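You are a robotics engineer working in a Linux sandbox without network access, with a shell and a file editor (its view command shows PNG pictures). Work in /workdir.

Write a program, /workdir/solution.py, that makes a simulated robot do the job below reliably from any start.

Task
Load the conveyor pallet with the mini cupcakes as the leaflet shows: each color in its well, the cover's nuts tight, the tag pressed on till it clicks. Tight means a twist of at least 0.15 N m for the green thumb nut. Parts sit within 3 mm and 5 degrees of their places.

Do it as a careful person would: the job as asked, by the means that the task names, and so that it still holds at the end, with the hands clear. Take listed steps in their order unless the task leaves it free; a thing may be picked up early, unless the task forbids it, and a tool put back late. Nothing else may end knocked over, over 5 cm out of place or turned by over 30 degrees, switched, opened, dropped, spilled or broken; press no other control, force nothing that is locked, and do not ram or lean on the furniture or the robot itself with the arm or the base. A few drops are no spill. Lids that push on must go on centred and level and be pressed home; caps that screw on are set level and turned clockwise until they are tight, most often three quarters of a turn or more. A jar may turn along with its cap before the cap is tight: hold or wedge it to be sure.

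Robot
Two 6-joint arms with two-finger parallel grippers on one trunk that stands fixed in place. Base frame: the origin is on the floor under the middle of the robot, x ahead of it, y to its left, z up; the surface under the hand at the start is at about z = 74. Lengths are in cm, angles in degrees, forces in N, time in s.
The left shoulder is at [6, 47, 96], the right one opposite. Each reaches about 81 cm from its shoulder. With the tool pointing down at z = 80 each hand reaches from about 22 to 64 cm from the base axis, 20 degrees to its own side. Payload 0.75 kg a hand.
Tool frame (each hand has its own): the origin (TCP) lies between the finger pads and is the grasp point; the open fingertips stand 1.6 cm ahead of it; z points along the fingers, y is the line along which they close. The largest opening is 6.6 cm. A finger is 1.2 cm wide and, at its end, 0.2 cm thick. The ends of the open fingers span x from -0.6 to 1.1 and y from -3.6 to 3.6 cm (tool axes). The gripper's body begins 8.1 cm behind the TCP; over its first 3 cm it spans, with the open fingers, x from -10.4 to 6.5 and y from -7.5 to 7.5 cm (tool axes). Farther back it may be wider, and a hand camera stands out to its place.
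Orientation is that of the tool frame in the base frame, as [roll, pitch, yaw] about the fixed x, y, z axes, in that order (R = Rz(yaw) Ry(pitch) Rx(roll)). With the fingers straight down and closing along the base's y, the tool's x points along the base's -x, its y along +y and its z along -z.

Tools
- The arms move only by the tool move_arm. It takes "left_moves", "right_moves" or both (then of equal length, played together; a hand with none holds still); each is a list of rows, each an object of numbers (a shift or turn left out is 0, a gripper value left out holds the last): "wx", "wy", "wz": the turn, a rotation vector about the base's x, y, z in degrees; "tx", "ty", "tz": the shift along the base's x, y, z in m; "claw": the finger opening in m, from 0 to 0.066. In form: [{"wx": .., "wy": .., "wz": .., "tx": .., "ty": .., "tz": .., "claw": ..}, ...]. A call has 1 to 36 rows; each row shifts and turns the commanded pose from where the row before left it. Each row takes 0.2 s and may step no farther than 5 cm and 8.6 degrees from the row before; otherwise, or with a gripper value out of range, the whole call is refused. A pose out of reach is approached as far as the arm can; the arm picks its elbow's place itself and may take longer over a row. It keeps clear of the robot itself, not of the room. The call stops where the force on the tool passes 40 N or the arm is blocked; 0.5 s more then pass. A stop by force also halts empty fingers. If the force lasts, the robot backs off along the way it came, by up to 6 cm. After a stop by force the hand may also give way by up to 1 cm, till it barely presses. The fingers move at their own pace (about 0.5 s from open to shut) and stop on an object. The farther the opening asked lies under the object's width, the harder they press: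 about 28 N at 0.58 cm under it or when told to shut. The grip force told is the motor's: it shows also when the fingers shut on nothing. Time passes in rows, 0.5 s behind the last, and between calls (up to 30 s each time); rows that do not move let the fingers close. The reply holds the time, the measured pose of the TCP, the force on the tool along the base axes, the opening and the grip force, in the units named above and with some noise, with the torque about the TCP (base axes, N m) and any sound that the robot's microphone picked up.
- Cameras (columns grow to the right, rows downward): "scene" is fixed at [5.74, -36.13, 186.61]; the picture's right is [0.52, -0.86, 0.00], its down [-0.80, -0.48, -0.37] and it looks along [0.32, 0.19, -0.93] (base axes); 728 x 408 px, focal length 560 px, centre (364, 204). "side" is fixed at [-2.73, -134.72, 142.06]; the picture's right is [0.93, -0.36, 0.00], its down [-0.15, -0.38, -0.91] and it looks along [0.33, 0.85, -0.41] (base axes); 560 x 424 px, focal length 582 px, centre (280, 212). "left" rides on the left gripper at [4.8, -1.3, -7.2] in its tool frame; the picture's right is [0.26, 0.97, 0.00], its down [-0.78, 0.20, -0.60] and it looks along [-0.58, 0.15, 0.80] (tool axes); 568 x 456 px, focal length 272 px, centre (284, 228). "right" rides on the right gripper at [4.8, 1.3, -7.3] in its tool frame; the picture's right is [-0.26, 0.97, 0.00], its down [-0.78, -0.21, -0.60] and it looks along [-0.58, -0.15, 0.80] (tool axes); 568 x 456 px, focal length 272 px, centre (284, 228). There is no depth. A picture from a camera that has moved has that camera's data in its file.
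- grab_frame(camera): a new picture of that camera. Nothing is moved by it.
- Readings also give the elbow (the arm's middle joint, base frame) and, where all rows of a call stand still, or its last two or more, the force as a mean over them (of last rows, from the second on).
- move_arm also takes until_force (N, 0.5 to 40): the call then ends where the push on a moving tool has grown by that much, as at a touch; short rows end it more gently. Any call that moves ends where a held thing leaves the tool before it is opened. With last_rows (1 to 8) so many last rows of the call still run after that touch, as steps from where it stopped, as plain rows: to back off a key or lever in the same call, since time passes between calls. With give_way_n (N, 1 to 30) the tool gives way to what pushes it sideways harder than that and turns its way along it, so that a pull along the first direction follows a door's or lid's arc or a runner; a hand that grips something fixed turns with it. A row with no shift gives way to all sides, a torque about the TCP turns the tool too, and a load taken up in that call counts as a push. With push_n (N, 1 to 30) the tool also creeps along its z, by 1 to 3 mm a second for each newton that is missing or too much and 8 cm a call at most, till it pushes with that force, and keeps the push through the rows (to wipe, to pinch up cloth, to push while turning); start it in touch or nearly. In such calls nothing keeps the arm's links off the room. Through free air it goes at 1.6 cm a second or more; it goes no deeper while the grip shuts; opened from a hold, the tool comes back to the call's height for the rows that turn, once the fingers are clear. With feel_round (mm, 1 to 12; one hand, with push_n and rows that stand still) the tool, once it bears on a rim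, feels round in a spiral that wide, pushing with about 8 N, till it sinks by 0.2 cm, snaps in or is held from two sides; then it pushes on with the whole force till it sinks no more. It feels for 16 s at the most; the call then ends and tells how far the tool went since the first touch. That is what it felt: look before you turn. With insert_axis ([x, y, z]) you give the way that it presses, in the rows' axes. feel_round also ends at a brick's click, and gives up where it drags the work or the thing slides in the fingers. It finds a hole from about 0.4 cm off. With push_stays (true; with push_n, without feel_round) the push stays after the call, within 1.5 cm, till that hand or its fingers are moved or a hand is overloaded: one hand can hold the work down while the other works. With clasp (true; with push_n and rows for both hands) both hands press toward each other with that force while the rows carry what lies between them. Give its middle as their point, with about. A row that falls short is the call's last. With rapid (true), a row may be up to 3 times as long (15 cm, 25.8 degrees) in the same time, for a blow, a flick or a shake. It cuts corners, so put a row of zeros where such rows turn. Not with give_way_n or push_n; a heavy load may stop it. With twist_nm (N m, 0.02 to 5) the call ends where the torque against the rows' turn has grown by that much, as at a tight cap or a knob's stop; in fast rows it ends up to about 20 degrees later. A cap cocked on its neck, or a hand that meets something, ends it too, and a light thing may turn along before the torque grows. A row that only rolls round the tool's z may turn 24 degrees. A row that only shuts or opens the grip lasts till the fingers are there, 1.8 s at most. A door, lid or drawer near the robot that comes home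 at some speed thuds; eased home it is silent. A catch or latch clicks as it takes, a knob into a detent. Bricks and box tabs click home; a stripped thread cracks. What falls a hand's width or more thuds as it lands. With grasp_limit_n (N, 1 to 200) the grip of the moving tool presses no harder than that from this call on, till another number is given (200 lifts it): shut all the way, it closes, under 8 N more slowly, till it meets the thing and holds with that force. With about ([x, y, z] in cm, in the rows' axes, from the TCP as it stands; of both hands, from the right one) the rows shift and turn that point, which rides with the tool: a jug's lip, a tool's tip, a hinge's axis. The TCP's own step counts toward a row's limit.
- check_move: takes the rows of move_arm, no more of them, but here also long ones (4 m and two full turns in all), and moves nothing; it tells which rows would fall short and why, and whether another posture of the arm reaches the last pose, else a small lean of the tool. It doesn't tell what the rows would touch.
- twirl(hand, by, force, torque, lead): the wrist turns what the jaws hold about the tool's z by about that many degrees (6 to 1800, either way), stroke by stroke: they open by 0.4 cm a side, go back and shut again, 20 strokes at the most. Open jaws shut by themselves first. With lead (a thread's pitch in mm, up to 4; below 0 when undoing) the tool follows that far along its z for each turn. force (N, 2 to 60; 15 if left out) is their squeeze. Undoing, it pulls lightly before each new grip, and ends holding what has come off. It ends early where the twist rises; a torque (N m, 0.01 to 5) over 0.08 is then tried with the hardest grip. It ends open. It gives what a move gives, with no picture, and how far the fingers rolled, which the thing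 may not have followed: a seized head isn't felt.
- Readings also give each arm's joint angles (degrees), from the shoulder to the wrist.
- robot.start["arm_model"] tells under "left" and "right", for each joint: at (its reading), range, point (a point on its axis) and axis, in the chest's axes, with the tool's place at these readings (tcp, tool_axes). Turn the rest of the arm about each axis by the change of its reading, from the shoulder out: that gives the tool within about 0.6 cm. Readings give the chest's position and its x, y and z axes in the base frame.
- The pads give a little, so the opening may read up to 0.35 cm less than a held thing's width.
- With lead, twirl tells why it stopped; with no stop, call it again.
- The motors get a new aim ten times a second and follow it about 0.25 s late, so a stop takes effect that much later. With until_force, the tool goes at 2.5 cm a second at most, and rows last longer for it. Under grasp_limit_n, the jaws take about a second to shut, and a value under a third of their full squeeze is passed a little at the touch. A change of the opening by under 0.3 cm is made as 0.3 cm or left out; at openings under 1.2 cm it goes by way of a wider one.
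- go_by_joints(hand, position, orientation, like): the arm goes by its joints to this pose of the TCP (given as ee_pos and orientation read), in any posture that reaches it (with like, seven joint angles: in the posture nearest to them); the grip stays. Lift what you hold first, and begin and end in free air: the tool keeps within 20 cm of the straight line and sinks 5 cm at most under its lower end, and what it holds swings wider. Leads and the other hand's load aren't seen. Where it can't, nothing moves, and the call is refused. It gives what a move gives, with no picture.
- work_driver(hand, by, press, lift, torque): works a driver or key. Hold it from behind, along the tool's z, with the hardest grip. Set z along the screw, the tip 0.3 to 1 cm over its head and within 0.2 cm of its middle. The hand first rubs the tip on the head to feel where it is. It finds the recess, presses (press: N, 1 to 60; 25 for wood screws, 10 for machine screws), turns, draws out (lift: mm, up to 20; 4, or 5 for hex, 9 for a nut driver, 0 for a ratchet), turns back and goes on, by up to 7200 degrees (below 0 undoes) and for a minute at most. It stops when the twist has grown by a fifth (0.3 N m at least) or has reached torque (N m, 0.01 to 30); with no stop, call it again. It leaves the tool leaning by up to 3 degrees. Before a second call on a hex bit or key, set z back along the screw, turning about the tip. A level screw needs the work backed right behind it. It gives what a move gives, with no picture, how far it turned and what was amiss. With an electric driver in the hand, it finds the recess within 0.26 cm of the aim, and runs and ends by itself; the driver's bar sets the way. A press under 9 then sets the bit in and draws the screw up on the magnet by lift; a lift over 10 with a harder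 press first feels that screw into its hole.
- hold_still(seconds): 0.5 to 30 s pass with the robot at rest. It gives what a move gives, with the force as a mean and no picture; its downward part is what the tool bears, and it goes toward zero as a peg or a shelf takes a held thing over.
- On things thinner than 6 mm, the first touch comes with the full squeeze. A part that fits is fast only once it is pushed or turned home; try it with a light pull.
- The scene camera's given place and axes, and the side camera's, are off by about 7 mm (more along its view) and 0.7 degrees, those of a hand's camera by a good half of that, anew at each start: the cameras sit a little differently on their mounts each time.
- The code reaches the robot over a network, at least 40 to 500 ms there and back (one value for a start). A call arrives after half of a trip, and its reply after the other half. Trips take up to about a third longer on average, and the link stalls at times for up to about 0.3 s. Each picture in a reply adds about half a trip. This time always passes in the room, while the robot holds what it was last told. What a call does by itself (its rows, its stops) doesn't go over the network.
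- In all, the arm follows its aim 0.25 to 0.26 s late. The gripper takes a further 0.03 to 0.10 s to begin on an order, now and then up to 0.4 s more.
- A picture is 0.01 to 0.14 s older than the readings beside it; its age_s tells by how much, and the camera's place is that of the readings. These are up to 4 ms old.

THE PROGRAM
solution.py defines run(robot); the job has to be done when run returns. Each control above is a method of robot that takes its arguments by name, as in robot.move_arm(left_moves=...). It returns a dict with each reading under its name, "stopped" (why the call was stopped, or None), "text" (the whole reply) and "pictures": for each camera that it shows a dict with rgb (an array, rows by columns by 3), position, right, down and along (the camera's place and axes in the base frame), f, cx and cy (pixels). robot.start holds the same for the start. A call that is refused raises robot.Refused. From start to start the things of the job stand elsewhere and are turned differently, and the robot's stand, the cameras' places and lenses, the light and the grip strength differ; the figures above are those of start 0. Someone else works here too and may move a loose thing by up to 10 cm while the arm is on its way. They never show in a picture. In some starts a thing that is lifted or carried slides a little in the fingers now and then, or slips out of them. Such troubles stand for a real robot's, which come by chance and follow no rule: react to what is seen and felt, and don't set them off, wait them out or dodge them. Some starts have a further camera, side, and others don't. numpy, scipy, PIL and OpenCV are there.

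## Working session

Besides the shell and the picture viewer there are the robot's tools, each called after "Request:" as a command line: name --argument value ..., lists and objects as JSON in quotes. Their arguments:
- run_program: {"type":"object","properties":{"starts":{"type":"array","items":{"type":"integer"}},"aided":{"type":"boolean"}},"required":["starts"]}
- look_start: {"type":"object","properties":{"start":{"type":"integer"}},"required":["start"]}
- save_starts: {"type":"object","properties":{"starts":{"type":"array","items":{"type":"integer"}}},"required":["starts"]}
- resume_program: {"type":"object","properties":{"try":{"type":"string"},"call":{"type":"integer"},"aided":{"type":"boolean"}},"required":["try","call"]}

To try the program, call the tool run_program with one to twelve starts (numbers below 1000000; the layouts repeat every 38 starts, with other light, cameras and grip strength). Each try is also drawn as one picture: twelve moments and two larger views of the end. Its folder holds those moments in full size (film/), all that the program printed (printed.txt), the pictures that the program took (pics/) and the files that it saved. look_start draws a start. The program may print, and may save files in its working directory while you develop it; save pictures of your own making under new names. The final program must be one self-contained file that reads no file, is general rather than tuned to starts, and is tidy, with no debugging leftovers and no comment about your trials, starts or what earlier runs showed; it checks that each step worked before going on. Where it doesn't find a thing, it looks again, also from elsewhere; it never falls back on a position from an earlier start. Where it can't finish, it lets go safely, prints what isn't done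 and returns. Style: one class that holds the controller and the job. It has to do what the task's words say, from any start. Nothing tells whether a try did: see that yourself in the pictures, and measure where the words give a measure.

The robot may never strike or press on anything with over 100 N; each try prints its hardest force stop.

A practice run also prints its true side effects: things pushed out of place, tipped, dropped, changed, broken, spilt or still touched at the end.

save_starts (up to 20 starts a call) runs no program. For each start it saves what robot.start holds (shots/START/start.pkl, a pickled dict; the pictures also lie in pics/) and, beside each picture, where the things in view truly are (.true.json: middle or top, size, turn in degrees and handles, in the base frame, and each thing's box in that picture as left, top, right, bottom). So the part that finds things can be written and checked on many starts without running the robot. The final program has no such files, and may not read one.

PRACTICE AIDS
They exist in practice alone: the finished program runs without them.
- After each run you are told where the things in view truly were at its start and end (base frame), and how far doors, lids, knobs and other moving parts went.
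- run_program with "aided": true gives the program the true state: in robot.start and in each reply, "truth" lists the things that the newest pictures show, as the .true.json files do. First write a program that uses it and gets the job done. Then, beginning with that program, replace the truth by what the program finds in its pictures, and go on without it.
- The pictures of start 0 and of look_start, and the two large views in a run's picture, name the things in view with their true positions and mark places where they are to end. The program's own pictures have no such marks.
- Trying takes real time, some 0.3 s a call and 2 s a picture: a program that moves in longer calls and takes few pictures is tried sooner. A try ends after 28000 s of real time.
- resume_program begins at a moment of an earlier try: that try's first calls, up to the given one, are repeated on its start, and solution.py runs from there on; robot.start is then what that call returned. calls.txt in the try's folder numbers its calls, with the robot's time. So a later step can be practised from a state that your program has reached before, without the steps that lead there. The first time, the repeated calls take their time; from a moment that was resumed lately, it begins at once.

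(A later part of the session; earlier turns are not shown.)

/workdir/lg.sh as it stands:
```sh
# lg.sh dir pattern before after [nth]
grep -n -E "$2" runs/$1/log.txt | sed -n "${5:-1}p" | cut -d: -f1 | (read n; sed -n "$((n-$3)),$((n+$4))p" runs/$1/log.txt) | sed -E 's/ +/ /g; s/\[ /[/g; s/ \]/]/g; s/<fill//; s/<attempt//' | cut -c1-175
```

```bash
cd /workdir && bash lg.sh 030_start35 MISHAP 16 0 1; echo; bash lg.sh 030_start35 MISHAP 12 0 2; echo; bash lg.sh 030_start35 MISHAP 14 3 3
```

```text
 #96 reach_for right white cupcake ok p0.97 l300 s0 true [45.2, -41.2, 76.7] tilt 0 off [0.34 -0.07 0.01]
GRIP right cupcake 3.99 2.6
t556 take<fetch<seat_cupcake right [45.7 -41.22 80.4] err [0.11 -0.01 -0.02] [-0.1 -0.2 -0.1] F [-2.1, 0.3, -0.4] w 3.99 
 #97 watch right white cupcake ok p0.96 l105 s1 true [45.1, -41.2, 79.6] tilt 3 off [0.39 -0.03 -0.15] rel [0.41 0.1 3.64] tl 2.9
t564 travel<hover<set_down right [43.01 1.32 83.85] err [-0.1 -0.09 -0.44] [-0.3 0.2 -0.2] F [-10.3, -13.1, -0.3] w 3.99 
 #98 watch right pallet ok p1.00 l419 s1 true [46.3, -5.3, 75.9] tilt 0 off [0.27 -0.07 -0.]
 #98 watch right nest ok p0.79 l799 s14 true [46.3, -5.3, 77.8] tilt 0 off [0.28 -0.05 0.04] rel [-0.03 0.01 2.04] tl 0.2
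 #98 watch right white cupcake ok p0.95 l65 s1 true [42.7, 1.2, 83.4] tilt 2 off [0.4 0.1 -0.06] rel [0.34 0.16 3.68] tl 2.2
t567 hover<set_down<seat_cupcake right [42.91 1.18 80.58] err [-0.18 -0.01 -0.32] [-0.1 -0. -0.] F [-9.2, -12.5, 0.4] w 3.99 
 #99 watch right pallet ok p1.00 l308 s1 true [46.3, -5.3, 75.9] tilt 0 off [0.28 -0.09 -0.]
 #99 watch right nest ok p0.81 l751 s16 true [46.3, -5.3, 77.8] tilt 0 off [0.28 -0.09 0.04] rel [-0.02 -0. 2.04] tl 0.2
 #99 watch right white cupcake ok p1.00 l157 s1 true [42.7, 1.1, 79.9] tilt 3 off [0.33 -0.03 0.08] rel [0.3 0.23 3.62] tl 2.0
t570 settle<hover<set_down right [42.61 0.72 80.53] err [-0.07 -0.15 0.06] [-0.3 0.1 -0.1] F [8.0, 11.3, -1.4] w 3.99 
t572 settle<hover<set_down right [42.61 0.72 80.53] err [-0.09 -0.05 -0.51] [-0.2 0.3 -0.1] F [-10.0, -13.7, 0.3] w 3.99 
t573 settle<hover<set_down right [42.61 0.72 80.53] err [-0. -0.11 -0.12] [-0.3 -0. -0.1] F [-9.6, -12.8, -1.0] w 3.99 
== FAILED seat_cupcake RuntimeError("the right hand doesn't get to its place")
== MISHAP the right hand doesn't get to its place

t730 travel<park<take right [1. -19.5 100.] err [-0.01 0.08 0.12] [0.2 0.1 -0.] F [0.4, -4.5, -2.6] w 5.82 
t736 travel<reach_for<take left [45.61 21.36 90.6] err [0.04 0.08 -0.01] [0.2 -0.1 0.1] F [1.5, -1.2, -0.9] w 4.77 
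 #126 reach_for left cover ok p0.97 l742 s3 true [48.4, 23.2, 77.9] tilt 0 off [0.52 0.03 0.]
t739 reach_for<take<fetch left [47.26 22.32 86.49] err [-0.07 0.09 -0.1] [0.2 0.1 0.2] F [5.5, -3.4, 0.2] w 4.77 
 #127 reach_for left cover ok p0.96 l795 s1 true [48.4, 23.2, 77.9] tilt 0 off [0.54 0.03 0.]
t742 reach_for<take<fetch left [48.88 23.2 82.38] err [-0.06 0.12 -0.22] [0.2 0.1 0.1] F [-0.7, -0.1, -0.4] w 4.77 
 #128 reach_for left cover ok p0.88 l799 s2 true [48.4, 23.2, 77.9] tilt 0 off [0.53 0.03 0.]
t745 settle<reach_for<take left [48.88 23.2 82.38] err [0.05 -0.01 -0.03] [-0. -0.1 -0.] F [-0.9, 0.2, -1.2] w 4.77 
GRIP left cover 3.02 24.5
!!! t750 take<fetch<fit_plate stopped in row 6 (left hand): the held thing left the tool; the commanded pose is now the measured one None []
== FAILED take RuntimeError('stopped in row 6 (left hand): the held thing left the tool; the commanded pose is now the measured one')
== FAILED fit_plate RuntimeError('stopped in row 6 (left hand): the held thing left the tool; the commanded pose is now the measured one')
== MISHAP stopped in row 6 (left hand): the held thing left the tool; the commanded pose is now the measured one

t1571 hover<set_on_pin<press_on right [42.2 -19.51 78.77] err [-0.1 0.07 -0.01] [0.2 0.2 0.3] F [-1.3, -1.0, -0.5] w 2.32 
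 #196 watch right pallet ok p1.00 l272 s0 true [46.4, -5.2, 75.9] tilt 0 off [0.21 -0.09 -0.01]
 #196 watch right orange tag ok p1.00 l105 s2 true [42.0, -19.6, 77.5] tilt 1 off [0.19 -0.11 0.06] rel [0.55 0.03 2.05] tl 5.1
t1574 settle<hover<set_on_pin right [42.36 -19.29 78.51] err [0.07 0.21 0.01] [0.3 -0.1 -0.1] F [-5.2, -5.0, 2.3] w 2.32 
t1575 settle<hover<set_on_pin right [42.36 -19.29 78.51] err [0.08 0.21 0.01] [0.3 -0.2 -0.2] F [-4.9, -5.8, 3.1] w 2.32 
t1577 settle<hover<set_on_pin right [42.36 -19.29 78.51] err [0.08 0.21 0.03] [0.3 -0.3 -0.1] F [-5.4, -4.6, 2.8] w 2.32 
t1578 settle<wiggle_on<set_on_pin right [42.36 -19.29 78.46] err [0.06 0.21 -0.02] [0.4 -0.2 -0.2] F [-6.5, -6.4, 5.6] w 2.32 
t1580 settle<wiggle_on<set_on_pin right [42.36 -19.29 78.46] err [0.06 0.2 -0.02] [0.4 -0.2 -0.1] F [-6.7, -6.2, 6.3] w 2.32 
t1582 settle<wiggle_on<set_on_pin right [42.36 -19.29 78.46] err [0.05 0.2 -0.02] [0.3 -0.2 -0.2] F [-6.1, -8.3, 4.6] w 2.32 
t1584 settle<wiggle_on<set_on_pin right [42.36 -19.29 78.46] err [0.06 0.2 -0.02] [0.4 -0.2 -0.2] F [-9.2, -9.4, 4.6] w 2.32 
 #197 watch right pallet ok p1.00 l237 s0 true [46.4, -5.2, 75.9] tilt 0 off [0.21 -0.09 -0.01]
 #197 watch right orange tag ok p1.00 l108 s3 true [42.0, -19.7, 77.2] tilt 5 off [0.12 -0.03 -0.02] rel [0.54 0.01 2.15] tl 2.0
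!!! t1587 wiggle_on<set_on_pin<press_on stopped in row 11 (right hand): the force on the tool passed its limit at 40 N (the readings are from after the stop); the commanded po
== FAILED press_on RuntimeError('stopped in row 11 (right hand): the force on the tool passed its limit at 40 N (the readings are from after the stop); the commanded pose is n
== MISHAP stopped in row 11 (right hand): the force on the tool passed its limit at 40 N (the readings are from after the stop); the commanded pose is now the measured one
== WITHDRAW
t1589 rise<withdraw<withdraw right [42.13 -19.51 82.39] err [-0.57 -0.69 -0.71] [-2. 1.7 0.4] F [-1.5, -1.7, -1.3] w 2.32 
t1596 travel<withdraw<withdraw right [64.82 -34.39 78.19] err [-0.32 -0.27 0.06] [-0.8 0.9 0.2] F [5.7, 0.5, -0.4] w 2.32 
```

```bash
cd /workdir && wc -l src/*.py && cat src/10_head.py src/20_geom.py src/40_parts.py
```

```text
   36 src/10_head.py
  174 src/20_geom.py
   77 src/30_vision.py
  126 src/40_parts.py
   95 src/45_fit.py
   73 src/47_find.py
  124 src/48_room.py
  291 src/50_core.py
   95 src/55_survey.py
  279 src/60_skills.py
  224 src/70_job.py
    4 src/90_run.py
 1598 total
"""Loads the conveyor pallet with mini cupcakes, as its leaflet shows.

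Lengths are in cm and angles in radians unless a name says otherwise. A pose is a 4 x 4 matrix.
"""
from itertools import combinations
from types import SimpleNamespace

import cv2
import numpy as np
from scipy.spatial.transform import Rotation

inv, norm, rad = np.linalg.inv, np.linalg.norm, np.radians

TABLE = 74.0
STAND = (16.2, 84.2)              # x and z of the edge of the robot's own stand
BULK = [(x, y, z) for x, y in ((1.8, 6.2), (1.8, -6.2), (-1.8, 6.2), (-1.8, -6.2)) for z in (-5, -11)] + [
    (5, 0, -8.7), (5, 0, -12.7), (0, 1.4, 1.6), (0, -1.4, 1.6)]      # what an arm keeps clear of it, in the tool's axes
HANDS = ("left", "right")
SIDE = {"left": 1.0, "right": -1.0}
SHOULDER = {hand: np.array([6.0, 47.0 * SIDE[hand], 96.0]) for hand in HANDS}
OTHER = dict(zip(HANDS, HANDS[::-1]))
UPPER_ARM, FOREARM, HAND_LENGTH = np.array([6.0, 0.0, 30.0]), 30.0, 20.0
REACH = 59.6                      # shoulder to wrist, with the elbow still a little bent
OPEN = 6.6
DOWN = np.diag([-1.0, 1.0, -1.0])
UP = np.array([0.0, 0.0, 1.0])

DRIFT = np.array([0.06, 0.06, 0.08, 0.15, 0.15, 0.12])     # degrees that a joint's error wanders with the posture
SAG = rad([0.0, 0.145, 0.135, 1.0, 0.75, 0.0])             # per N m of the arm's own weight
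FRICTION = rad([0.27, 0.25, 0.29, 0.06, 0.13, 0.21])
LOAD_FRICTION = rad([0.0, 0.05, 0.02, 0.0, 0.0, 0.0])

SLACK_HELD = np.r_[0.3, 0.3, 0.3, rad([4.0, 4.0, 3.0])]    # how far a thing may have shifted unnoticed
SLACK_SLID = np.r_[0.3, 0.3, 1.0, rad([4.0, 4.0, 3.0])]
SLACK_RESTING = np.r_[0.6, 0.6, 0.0, rad([0.0, 0.0, 3.0])]
SLACK_FALLEN = np.r_[0.8, 0.8, 0.8, rad([5.0, 5.0, 4.0])]

# ---------------------------------------------------------------- geometry

def rot(vector):
    return cv2.Rodrigues(np.asarray(vector, float))[0]


def rot_z(angle):
    return rot([0.0, 0.0, angle])


def rot_vector(matrix):
    return Rotation.from_matrix(matrix[:3, :3]).as_rotvec()


def frame(place=(0, 0, 0), turn=np.eye(3)):
    pose = np.eye(4)
    pose[:3, :3], pose[:3, 3] = turn, place
    return pose


def upright(place, yaw=0.0):
    return frame(place, rot_z(yaw))


def yaw_of(pose):
    return np.arctan2(pose[1, 0], pose[0, 0])


def wrap(angle, period=2 * np.pi):
    return (angle + period / 2) % period - period / 2


def apply(pose, points):
    return np.asarray(points, float) @ pose[:3, :3].T + pose[:3, 3]


def raised(pose, by):
    return frame(UP * by) @ pose


def backed(pose, by):
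    return pose @ frame(-UP * by)


def nudge(step):
    return frame(step[:3], rot(step[3:]))


def twists(pose):
    """Maps a small step in the pose's own axes to a twist about the base frame's origin."""
    turn = pose[:3, :3]
    return np.block([[turn, np.cross(pose[:3, 3], turn.T).T], [np.zeros((3, 3)), turn]])


def tool_pose(place, heading, lean=0.0):
    """Fingers down, the camera behind them as seen along the heading, the tips leaning ahead."""
    return frame(place, rot_z(heading) @ rot([0.0, -lean, 0.0]) @ DOWN)


def bearing(hand, place):
    offset = np.asarray(place)[:2] - SHOULDER[hand][:2]
    return np.arctan2(offset[1], offset[0])


def away(hand, pose):
    return norm(pose[:2, 3] - SHOULDER[hand][:2])


def nearest_hand(pose):
    return min(HANDS, key=lambda hand: away(hand, pose))


def lean_for(hand, pose):
    """Roughly the degrees by which the hand has to lean to reach there."""
    return np.degrees(np.arcsin(np.clip((away(hand, pose) - 57.5) / HAND_LENGTH, 0, 1)))


# ---------------------------------------------------------------- kinematics

def forward(hand, joints):
    """The tool's pose, and each joint's axis and a point on it."""
    pose, axes, points = frame(SHOULDER[hand]), [], []
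    links = (0 * UP, UPPER_ARM, 0 * UP, FOREARM * UP, 0 * UP, HAND_LENGTH * UP)
    for angle, axis, link in zip(joints, (2, 1, 1, 2, 1, 2), links):
        axes.append(pose[:3, axis])
        points.append(pose[:3, 3])
        pose = pose @ frame(turn=rot(angle * np.eye(3)[axis])) @ frame(link)
    return pose, np.array(axes), np.array(points)


def wrist_of(pose):
    return pose[:3, 3] - HAND_LENGTH * pose[:3, 2]


def inverse(hand, pose):
    offset = wrist_of(pose) - SHOULDER[hand]
    upper, crook = norm(UPPER_ARM), np.arctan2(UPPER_ARM[0], UPPER_ARM[2])
    bend = np.arccos(np.clip((offset @ offset - upper ** 2 - FOREARM ** 2) / (2 * upper * FOREARM), -1, 1))
    swing = np.arctan2(offset[1], offset[0])
    lift = (np.arctan2(norm(offset[:2]), offset[2]) - crook
            - np.arctan2(FOREARM * np.sin(bend), upper + FOREARM * np.cos(bend)))
    rest = (rot_z(swing) @ rot([0.0, lift + bend + crook, 0.0])).T @ pose[:3, :3]
    return np.array([swing, lift, bend + crook, np.arctan2(rest[1, 2], rest[0, 2]),
                     np.arccos(np.clip(rest[2, 2], -1, 1)), np.arctan2(rest[2, 1], -rest[2, 0])])


def reachable(hand, pose, spare=0.0):
    if not 22 < norm(wrist_of(pose) - SHOULDER[hand]) < REACH - spare:
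        return False
    joints = np.degrees(inverse(hand, pose))
    return joints[1] < 68.3 and abs(joints[3]) < 100 and 12 < joints[4] < 120 and abs(joints[5]) < 165


def jacobian(hand, joints):
    """The TCP's shift and turn for each joint."""
    pose, axes, points = forward(hand, joints)
    return np.vstack([np.cross(axes, pose[:3, 3] - points).T, axes.T])


def pose_error(goal, pose):
    return np.r_[goal[:3, 3] - pose[:3, 3], rot_vector(goal[:3, :3] @ pose[:3, :3].T)]


def row_of(step):
    return dict(zip(("tx", "ty", "tz", "wx", "wy", "wz"), np.r_[step[:3] / 100, np.degrees(step[3:])].tolist()))


def gravity_torques(hand, joints):
    """Rough torques of the arm's own weight on its joints, in N m."""
    pose, axes, points = forward(hand, joints)
    masses = (((points[1] + points[2]) / 2, 2), ((points[2] + points[4]) / 2, 4),
              (0.55 * points[4] + 0.45 * pose[:3, 3], 6))
    torques = np.zeros(6)
    for centre, count in masses:
        torques[:count] += (axes[:count] * np.cross(centre - points[:count], -0.09 * UP)).sum(1)
    return torques


def read_joints(hand, reply):
    """The joint angles, refined by the finer reading of the tool's pose."""
    mirror = -SIDE[hand]
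    joints = rad(np.delete(reply[hand + "_joint angles"], 2)) * [mirror, 1, 1, mirror, 1, mirror]
    read = frame(reply[hand + "_ee_pos"],
                 Rotation.from_euler("xyz", reply[hand + "_orientation"], degrees=True).as_matrix())
    weight = 1 / np.r_[[0.01] * 3, [0.0006] * 3]
    rows = np.vstack([weight[:, None] * jacobian(hand, joints), np.eye(6) / 0.0006])
    wanted = np.r_[weight * pose_error(read, forward(hand, joints)[0]), np.zeros(6)]
    return joints + np.linalg.lstsq(rows, wanted, rcond=None)[0]


def path_between(hand, start, goal, step):
    """Poses from start to goal, eased at both ends; the hand turns the way that its wrist can."""
    def angles(pose):
        heading, pitch, roll = Rotation.from_matrix(pose[:3, :3] @ DOWN).as_euler("ZYX")
        swing = bearing(hand, wrist_of(pose))
        return np.array([swing + wrap(heading - swing), pitch, roll])
    first, turn = angles(start), angles(goal) - angles(start)
    shift = goal[:3, 3] - start[:3, 3]
    count = int(np.ceil(1.25 * max(norm(shift) / step, norm(turn) / rad(2.0 * step + 0.5), 0.1)))
    pace = np.minimum(np.minimum(np.arange(count) + 1, count - np.arange(count)), max(1, count // 5))
    nearest = min(26, *(norm((wrist_of(pose) - SHOULDER[hand])[:2]) for pose in (start, goal)))
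    poses = []
    for part in np.cumsum(pace) / pace.sum():
        pose = frame(start[:3, 3] + part * shift,
                     Rotation.from_euler("ZYX", first + part * turn).as_matrix() @ DOWN)
        offset = wrist_of(pose) - SHOULDER[hand]
        radius = np.clip(norm(offset[:2]), nearest, np.sqrt((REACH + 0.4) ** 2 - offset[2] ** 2))
        pose[:2, 3] += offset[:2] * (radius / norm(offset[:2]) - 1)
        poses.append(pose)
    return poses


PARKED = {hand: tool_pose([1, 19.5 * SIDE[hand], 100], rad(-100) * SIDE[hand]) for hand in HANDS}

# ---------------------------------------------------------------- the parts
# A part's frame lies in the middle of its underside; the pallet's x follows its arrow. A solid is an upright
# prism with round corners: x, y, half length, half width, corner radius, bottom, top.

PALLET_TOP = 1.2
STUDS = ((13.7, 0.0), (-13.7, 0.0))
STUD_TOP = 3.8
PIN, PIN_TOP = (13.8, -5.6), 2.0
SEAT = {"cupcake": PALLET_TOP, "tag": PALLET_TOP, "nest": 2.0, "cover": 2.6, "nut": 3.0}      # heights over the table
ARROW = rounded([(-15.4, -5.77, 0), (-12.97, -5.77, 0), (-12.97, -6.68, 0), (-11.0, -5.2, 0),
                 (-12.97, -3.72, 0), (-12.97, -4.6, 0), (-15.4, -4.6, 0)])
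PALLET_OUTLINE = rounded([(16, 7.8, 1.2), (-16, 7.8, 1.2), (-16, -7.8, 1.2), (16, -7.8, 1.2)])
HALF_PLATE = [(10.4, -7, 1), (10.4, -1.7, 0), (15.4, -1.7, 1), (15.4, 1.7, 1), (10.4, 1.7, 0), (10.4, 7, 1)]
PLATE_OUTLINE = rounded(HALF_PLATE + [(-x, -y, radius) for x, y, radius in HALF_PLATE])
WELLS = ((-6.8, 3.4, "pink"), (0.0, 3.4, "white"), (6.8, 3.4, "brown"),          # the leaflet's step 3
         (-6.8, -3.4, "white"), (0.0, -3.4, "brown"), (6.8, -3.4, "pink"))       # and its step 4
STEPS = [[SimpleNamespace(kind=kind, colour=colour, pose=frame((x, y, SEAT[kind]))) for x, y, colour in seats]
         for kind, seats in (("nest", [(0, 0, None)]), ("cupcake", WELLS[:3]), ("cupcake", WELLS[3:]),
                             ("cover", [(0, 0, None)]), ("nut", [(*stud, "green") for stud in STUDS]),
                             ("tag", [(*PIN, "orange")]))]                       # the seats that each step fills
PROFILES = {                                                                    # radius and height
    "cupcake": ((1.7, 0), (2.26, 2.3), (1.9, 3.87), (1.2, 4.5), (0.45, 5.05)),
    "nut": ((1.15, 0), (1.37, 0.4), (1.37, 1.43), (1.12, 1.6)),
    "tag": ((1.2, 0), (1.2, 1.72), (1.12, 1.8)),
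    "knob": ((1.6, 6.1), (1.6, 7.55), (1.47, 7.68)),
}
ROUGHNESS = {"cupcake": 0.1, "nut": 0.03, "leaflet": 0.15}
COLOURS = {                       # against the table: least and most brightness, red over green, green over blue
    "pink": (1.6, 9.0, 0.38, -0.09), "white": (1.9, 9.0, 0.04, 0.06), "brown": (0.6, 0.95, 0.25, 0.08),
    "green": (1.1, 2.0, -0.6, 0.57), "orange": (1.3, 3.0, 0.62, 0.48),
}
LEAFLET_SLOPE = 0.51              # its frame lies in the middle of its foot, and it leans back along y
SOLIDS = {
    "pallet": [(0, 0, 16, 7.8, 1.2, 0, PALLET_TOP - 0.05)] + [(x, y, 0.3, 0.3, 0.3, 1, STUD_TOP) for x, y in STUDS]
              + [(x, y, 0.8, 0.8, 0.8, 1, SEAT["nest"]) for x, y in STUDS],
    "nest": [(0, 0, 10.4, 7, 1, 0, 0.55), (0, 0, 15.4, 1.7, 1, 0, 0.55), (0, 0, 2.5, 0.6, 0.1, 0, 3.6)],
    "cover": [(0, 0, 9.9, 6.5, 1, 0, 6.2), (0, 0, 10.4, 7, 1, 0, 0.3), (0, 0, 15.4, 1.7, 1, 0, 0.3),
              (0, 0, 1.6, 1.6, 1.6, 6, 7.8)],
    "cupcake": [(0, 0, 2.25, 2.25, 2.25, 0, 4.0), (0, 0, 1.4, 1.4, 1.4, 0, 5.3)],
    "nut": [(0, 0, 1.37, 1.37, 1.37, 0, 1.6)],
    "tag": [(0, 0, 1.2, 1.2, 1.2, 0, 1.8)],
    "hand": [(-2, 0, 11, 6, 5, -25, -5), (0, 0, 4.5, 9.5, 2, -13, -5), (0, 0, 4, 6, 2, -5, 2)],      # with room round it
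    "stud": [(0, 0, 0.3, 0.3, 0.3, 0, STUD_TOP)],
    "leaflet": [(0, LEAFLET_SLOPE * z + 4, 21, 4, 0, 0, z + 3) for z in range(0, 27, 3)],
}

# A finger's convex pieces in the tool's axes. Each triple gives x, thickness and z of two corners.
TIP = 1.68
FINGER = [np.array([(x, y, z) for x, thick, z in corners for y in (0, thick)]) for corners in (
    ((0.84, 0.14, TIP), (-0.14, 0.14, TIP), (1.43, 1.15, -1.0), (-0.65, 1.15, -1.0)),
    ((0.8, 0.15, TIP), (-0.2, 0.15, TIP), (2.0, 2.0, -3.0), (-2.8, 2.3, -4.3), (-2.8, 2.3, -5.2)),
    ((2.3, 2.2, -3.2), (2.9, 2.3, -3.9), (2.9, 2.3, -5.0), (2.5, 2.3, -6.5), (-2.5, 2.3, -6.5), (-2.8, 2.3, -4.3)))]


def name_of(part):
    return f"{part.colour} {part.kind}" if part.colour else part.kind


def distance_to(solids, points):
    """How far each point lies outside the solids; below zero inside."""
    nearest = np.full(points.shape[:-1], np.inf)
    for x, y, half_x, half_y, radius, low, high in solids:
        flat = np.abs(points[..., :2] - (x, y)) - (half_x - radius, half_y - radius)
        side = norm(np.maximum(flat, 0), axis=-1) + np.minimum(flat.max(-1), 0) - radius
        over = np.abs(points[..., 2] - (low + high) / 2) - (high - low) / 2
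        outside = np.hypot(np.maximum(side, 0), np.maximum(over, 0))
        nearest = np.minimum(nearest, outside + np.minimum(np.maximum(side, over), 0))
    return nearest


def edges_of(thing, eye):
    """A part's edges as seen from the eye: for each the tint that is high inside it, points and steps."""
    if thing.kind == "fingers":
        edges = [hull_edge((FINGER[0] + [0, OPEN / 2, 0]) * [1, side, 1], eye) for side in (-1, 1)]
        return [("dark", points[points[:, 2] > 0], steps[points[:, 2] > 0]) for points, steps in edges]
    if thing.kind == "pallet":
        return [("light", *flat_edge(PALLET_OUTLINE, PALLET_TOP - 0.05)), ("light", *flat_edge(ARROW[::-1], PALLET_TOP))]
    if thing.kind == "leaflet":
        points, steps = flat_edge(rounded([(-21, 0, 0), (21, 0, 0), (21, 8, 0), (-21, 8, 0)]), 0.0)
        points[:, 2], steps[:, 2] = points[:, 1] / LEAFLET_SLOPE, steps[:, 1] / LEAFLET_SLOPE
        return [("light", points[points[:, 1] < 7.9], steps[points[:, 1] < 7.9])]
    if thing.kind == "nest":
        wells = [ring(x, y, 2.17)[::-1] for x, y, _ in WELLS]
        return [("blue", *plate_edge(outline, 0, 0.55, eye)) for outline in [PLATE_OUTLINE] + wells]
    if thing.kind == "cover":
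        points, steps = plate_edge(PLATE_OUTLINE, 0, 0.25, eye)
        clear = norm((points + (eye - points) * 7 / eye[2])[:, :2], axis=1) > 2.1          # of the knob
        return [("light", points[clear], steps[clear]), ("white", *round_edge(PROFILES["knob"], eye))]
    points, steps = round_edge(PROFILES[thing.kind], eye)
    clear = points[:, 2] > (2.0 if thing.kind == "cupcake" else -1.0)
    return [(thing.colour, points[clear], steps[clear])]


def obscured(thing, points, eye, others):
    """Which points on a part's edges are hidden from the eye or, on a pale part, have nothing dark behind them.
    The other things are given by their kind and the inverse of their pose."""
    rays = (points - eye) / norm(points - eye, axis=1)[:, None]
    lost = np.zeros(len(points), bool)
    before = points[:, None] - rays[:, None] * np.geomspace(0.5, 12, 24)[:, None]
    for kind, into in others:
        lost |= (distance_to(SOLIDS[kind][-1:] if kind == "cover" else SOLIDS[kind], apply(into, before)) < 0.1).any(1)
    if thing.kind == "cover" or thing.colour == "white":
        depths = np.geomspace(0.15, 50, 50)
        behind = points[:, None] + rays[:, None] * depths[:, None]
        dark, pale = behind[..., 2] < TABLE, np.tile(depths == depths[-1], (len(points), 1))
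        for kind, into in others:
            if kind == "nest":
                dark |= distance_to(SOLIDS[kind], apply(into, behind)) < 0
            elif kind == "pallet":
                pale |= distance_to(SOLIDS[kind][:1], apply(into, behind)) < 0.5 + 0.04 * depths
            elif kind != "cover":
                pale |= distance_to(SOLIDS[kind], apply(into, behind)) < 0.05 + 0.04 * depths
        lost |= pale[np.arange(len(points)), (dark | pale).argmax(1)]
    return lost


def finger_mask(picture, mount, opening):
    """Where a hand's own fingers stand in its picture."""
    mask = np.zeros(picture["rgb"].shape[:2], np.uint8)
    for side in (-1, 1):
        for piece in FINGER:
            corners = apply(inv(mount), (piece + [0, opening / 2, 0]) * [1, side, 1])
            cv2.fillConvexPoly(mask, cv2.convexHull(project(picture, corners).round().astype(np.int32)), 1)
    return cv2.dilate(mask, np.ones((9, 9), np.uint8))
```

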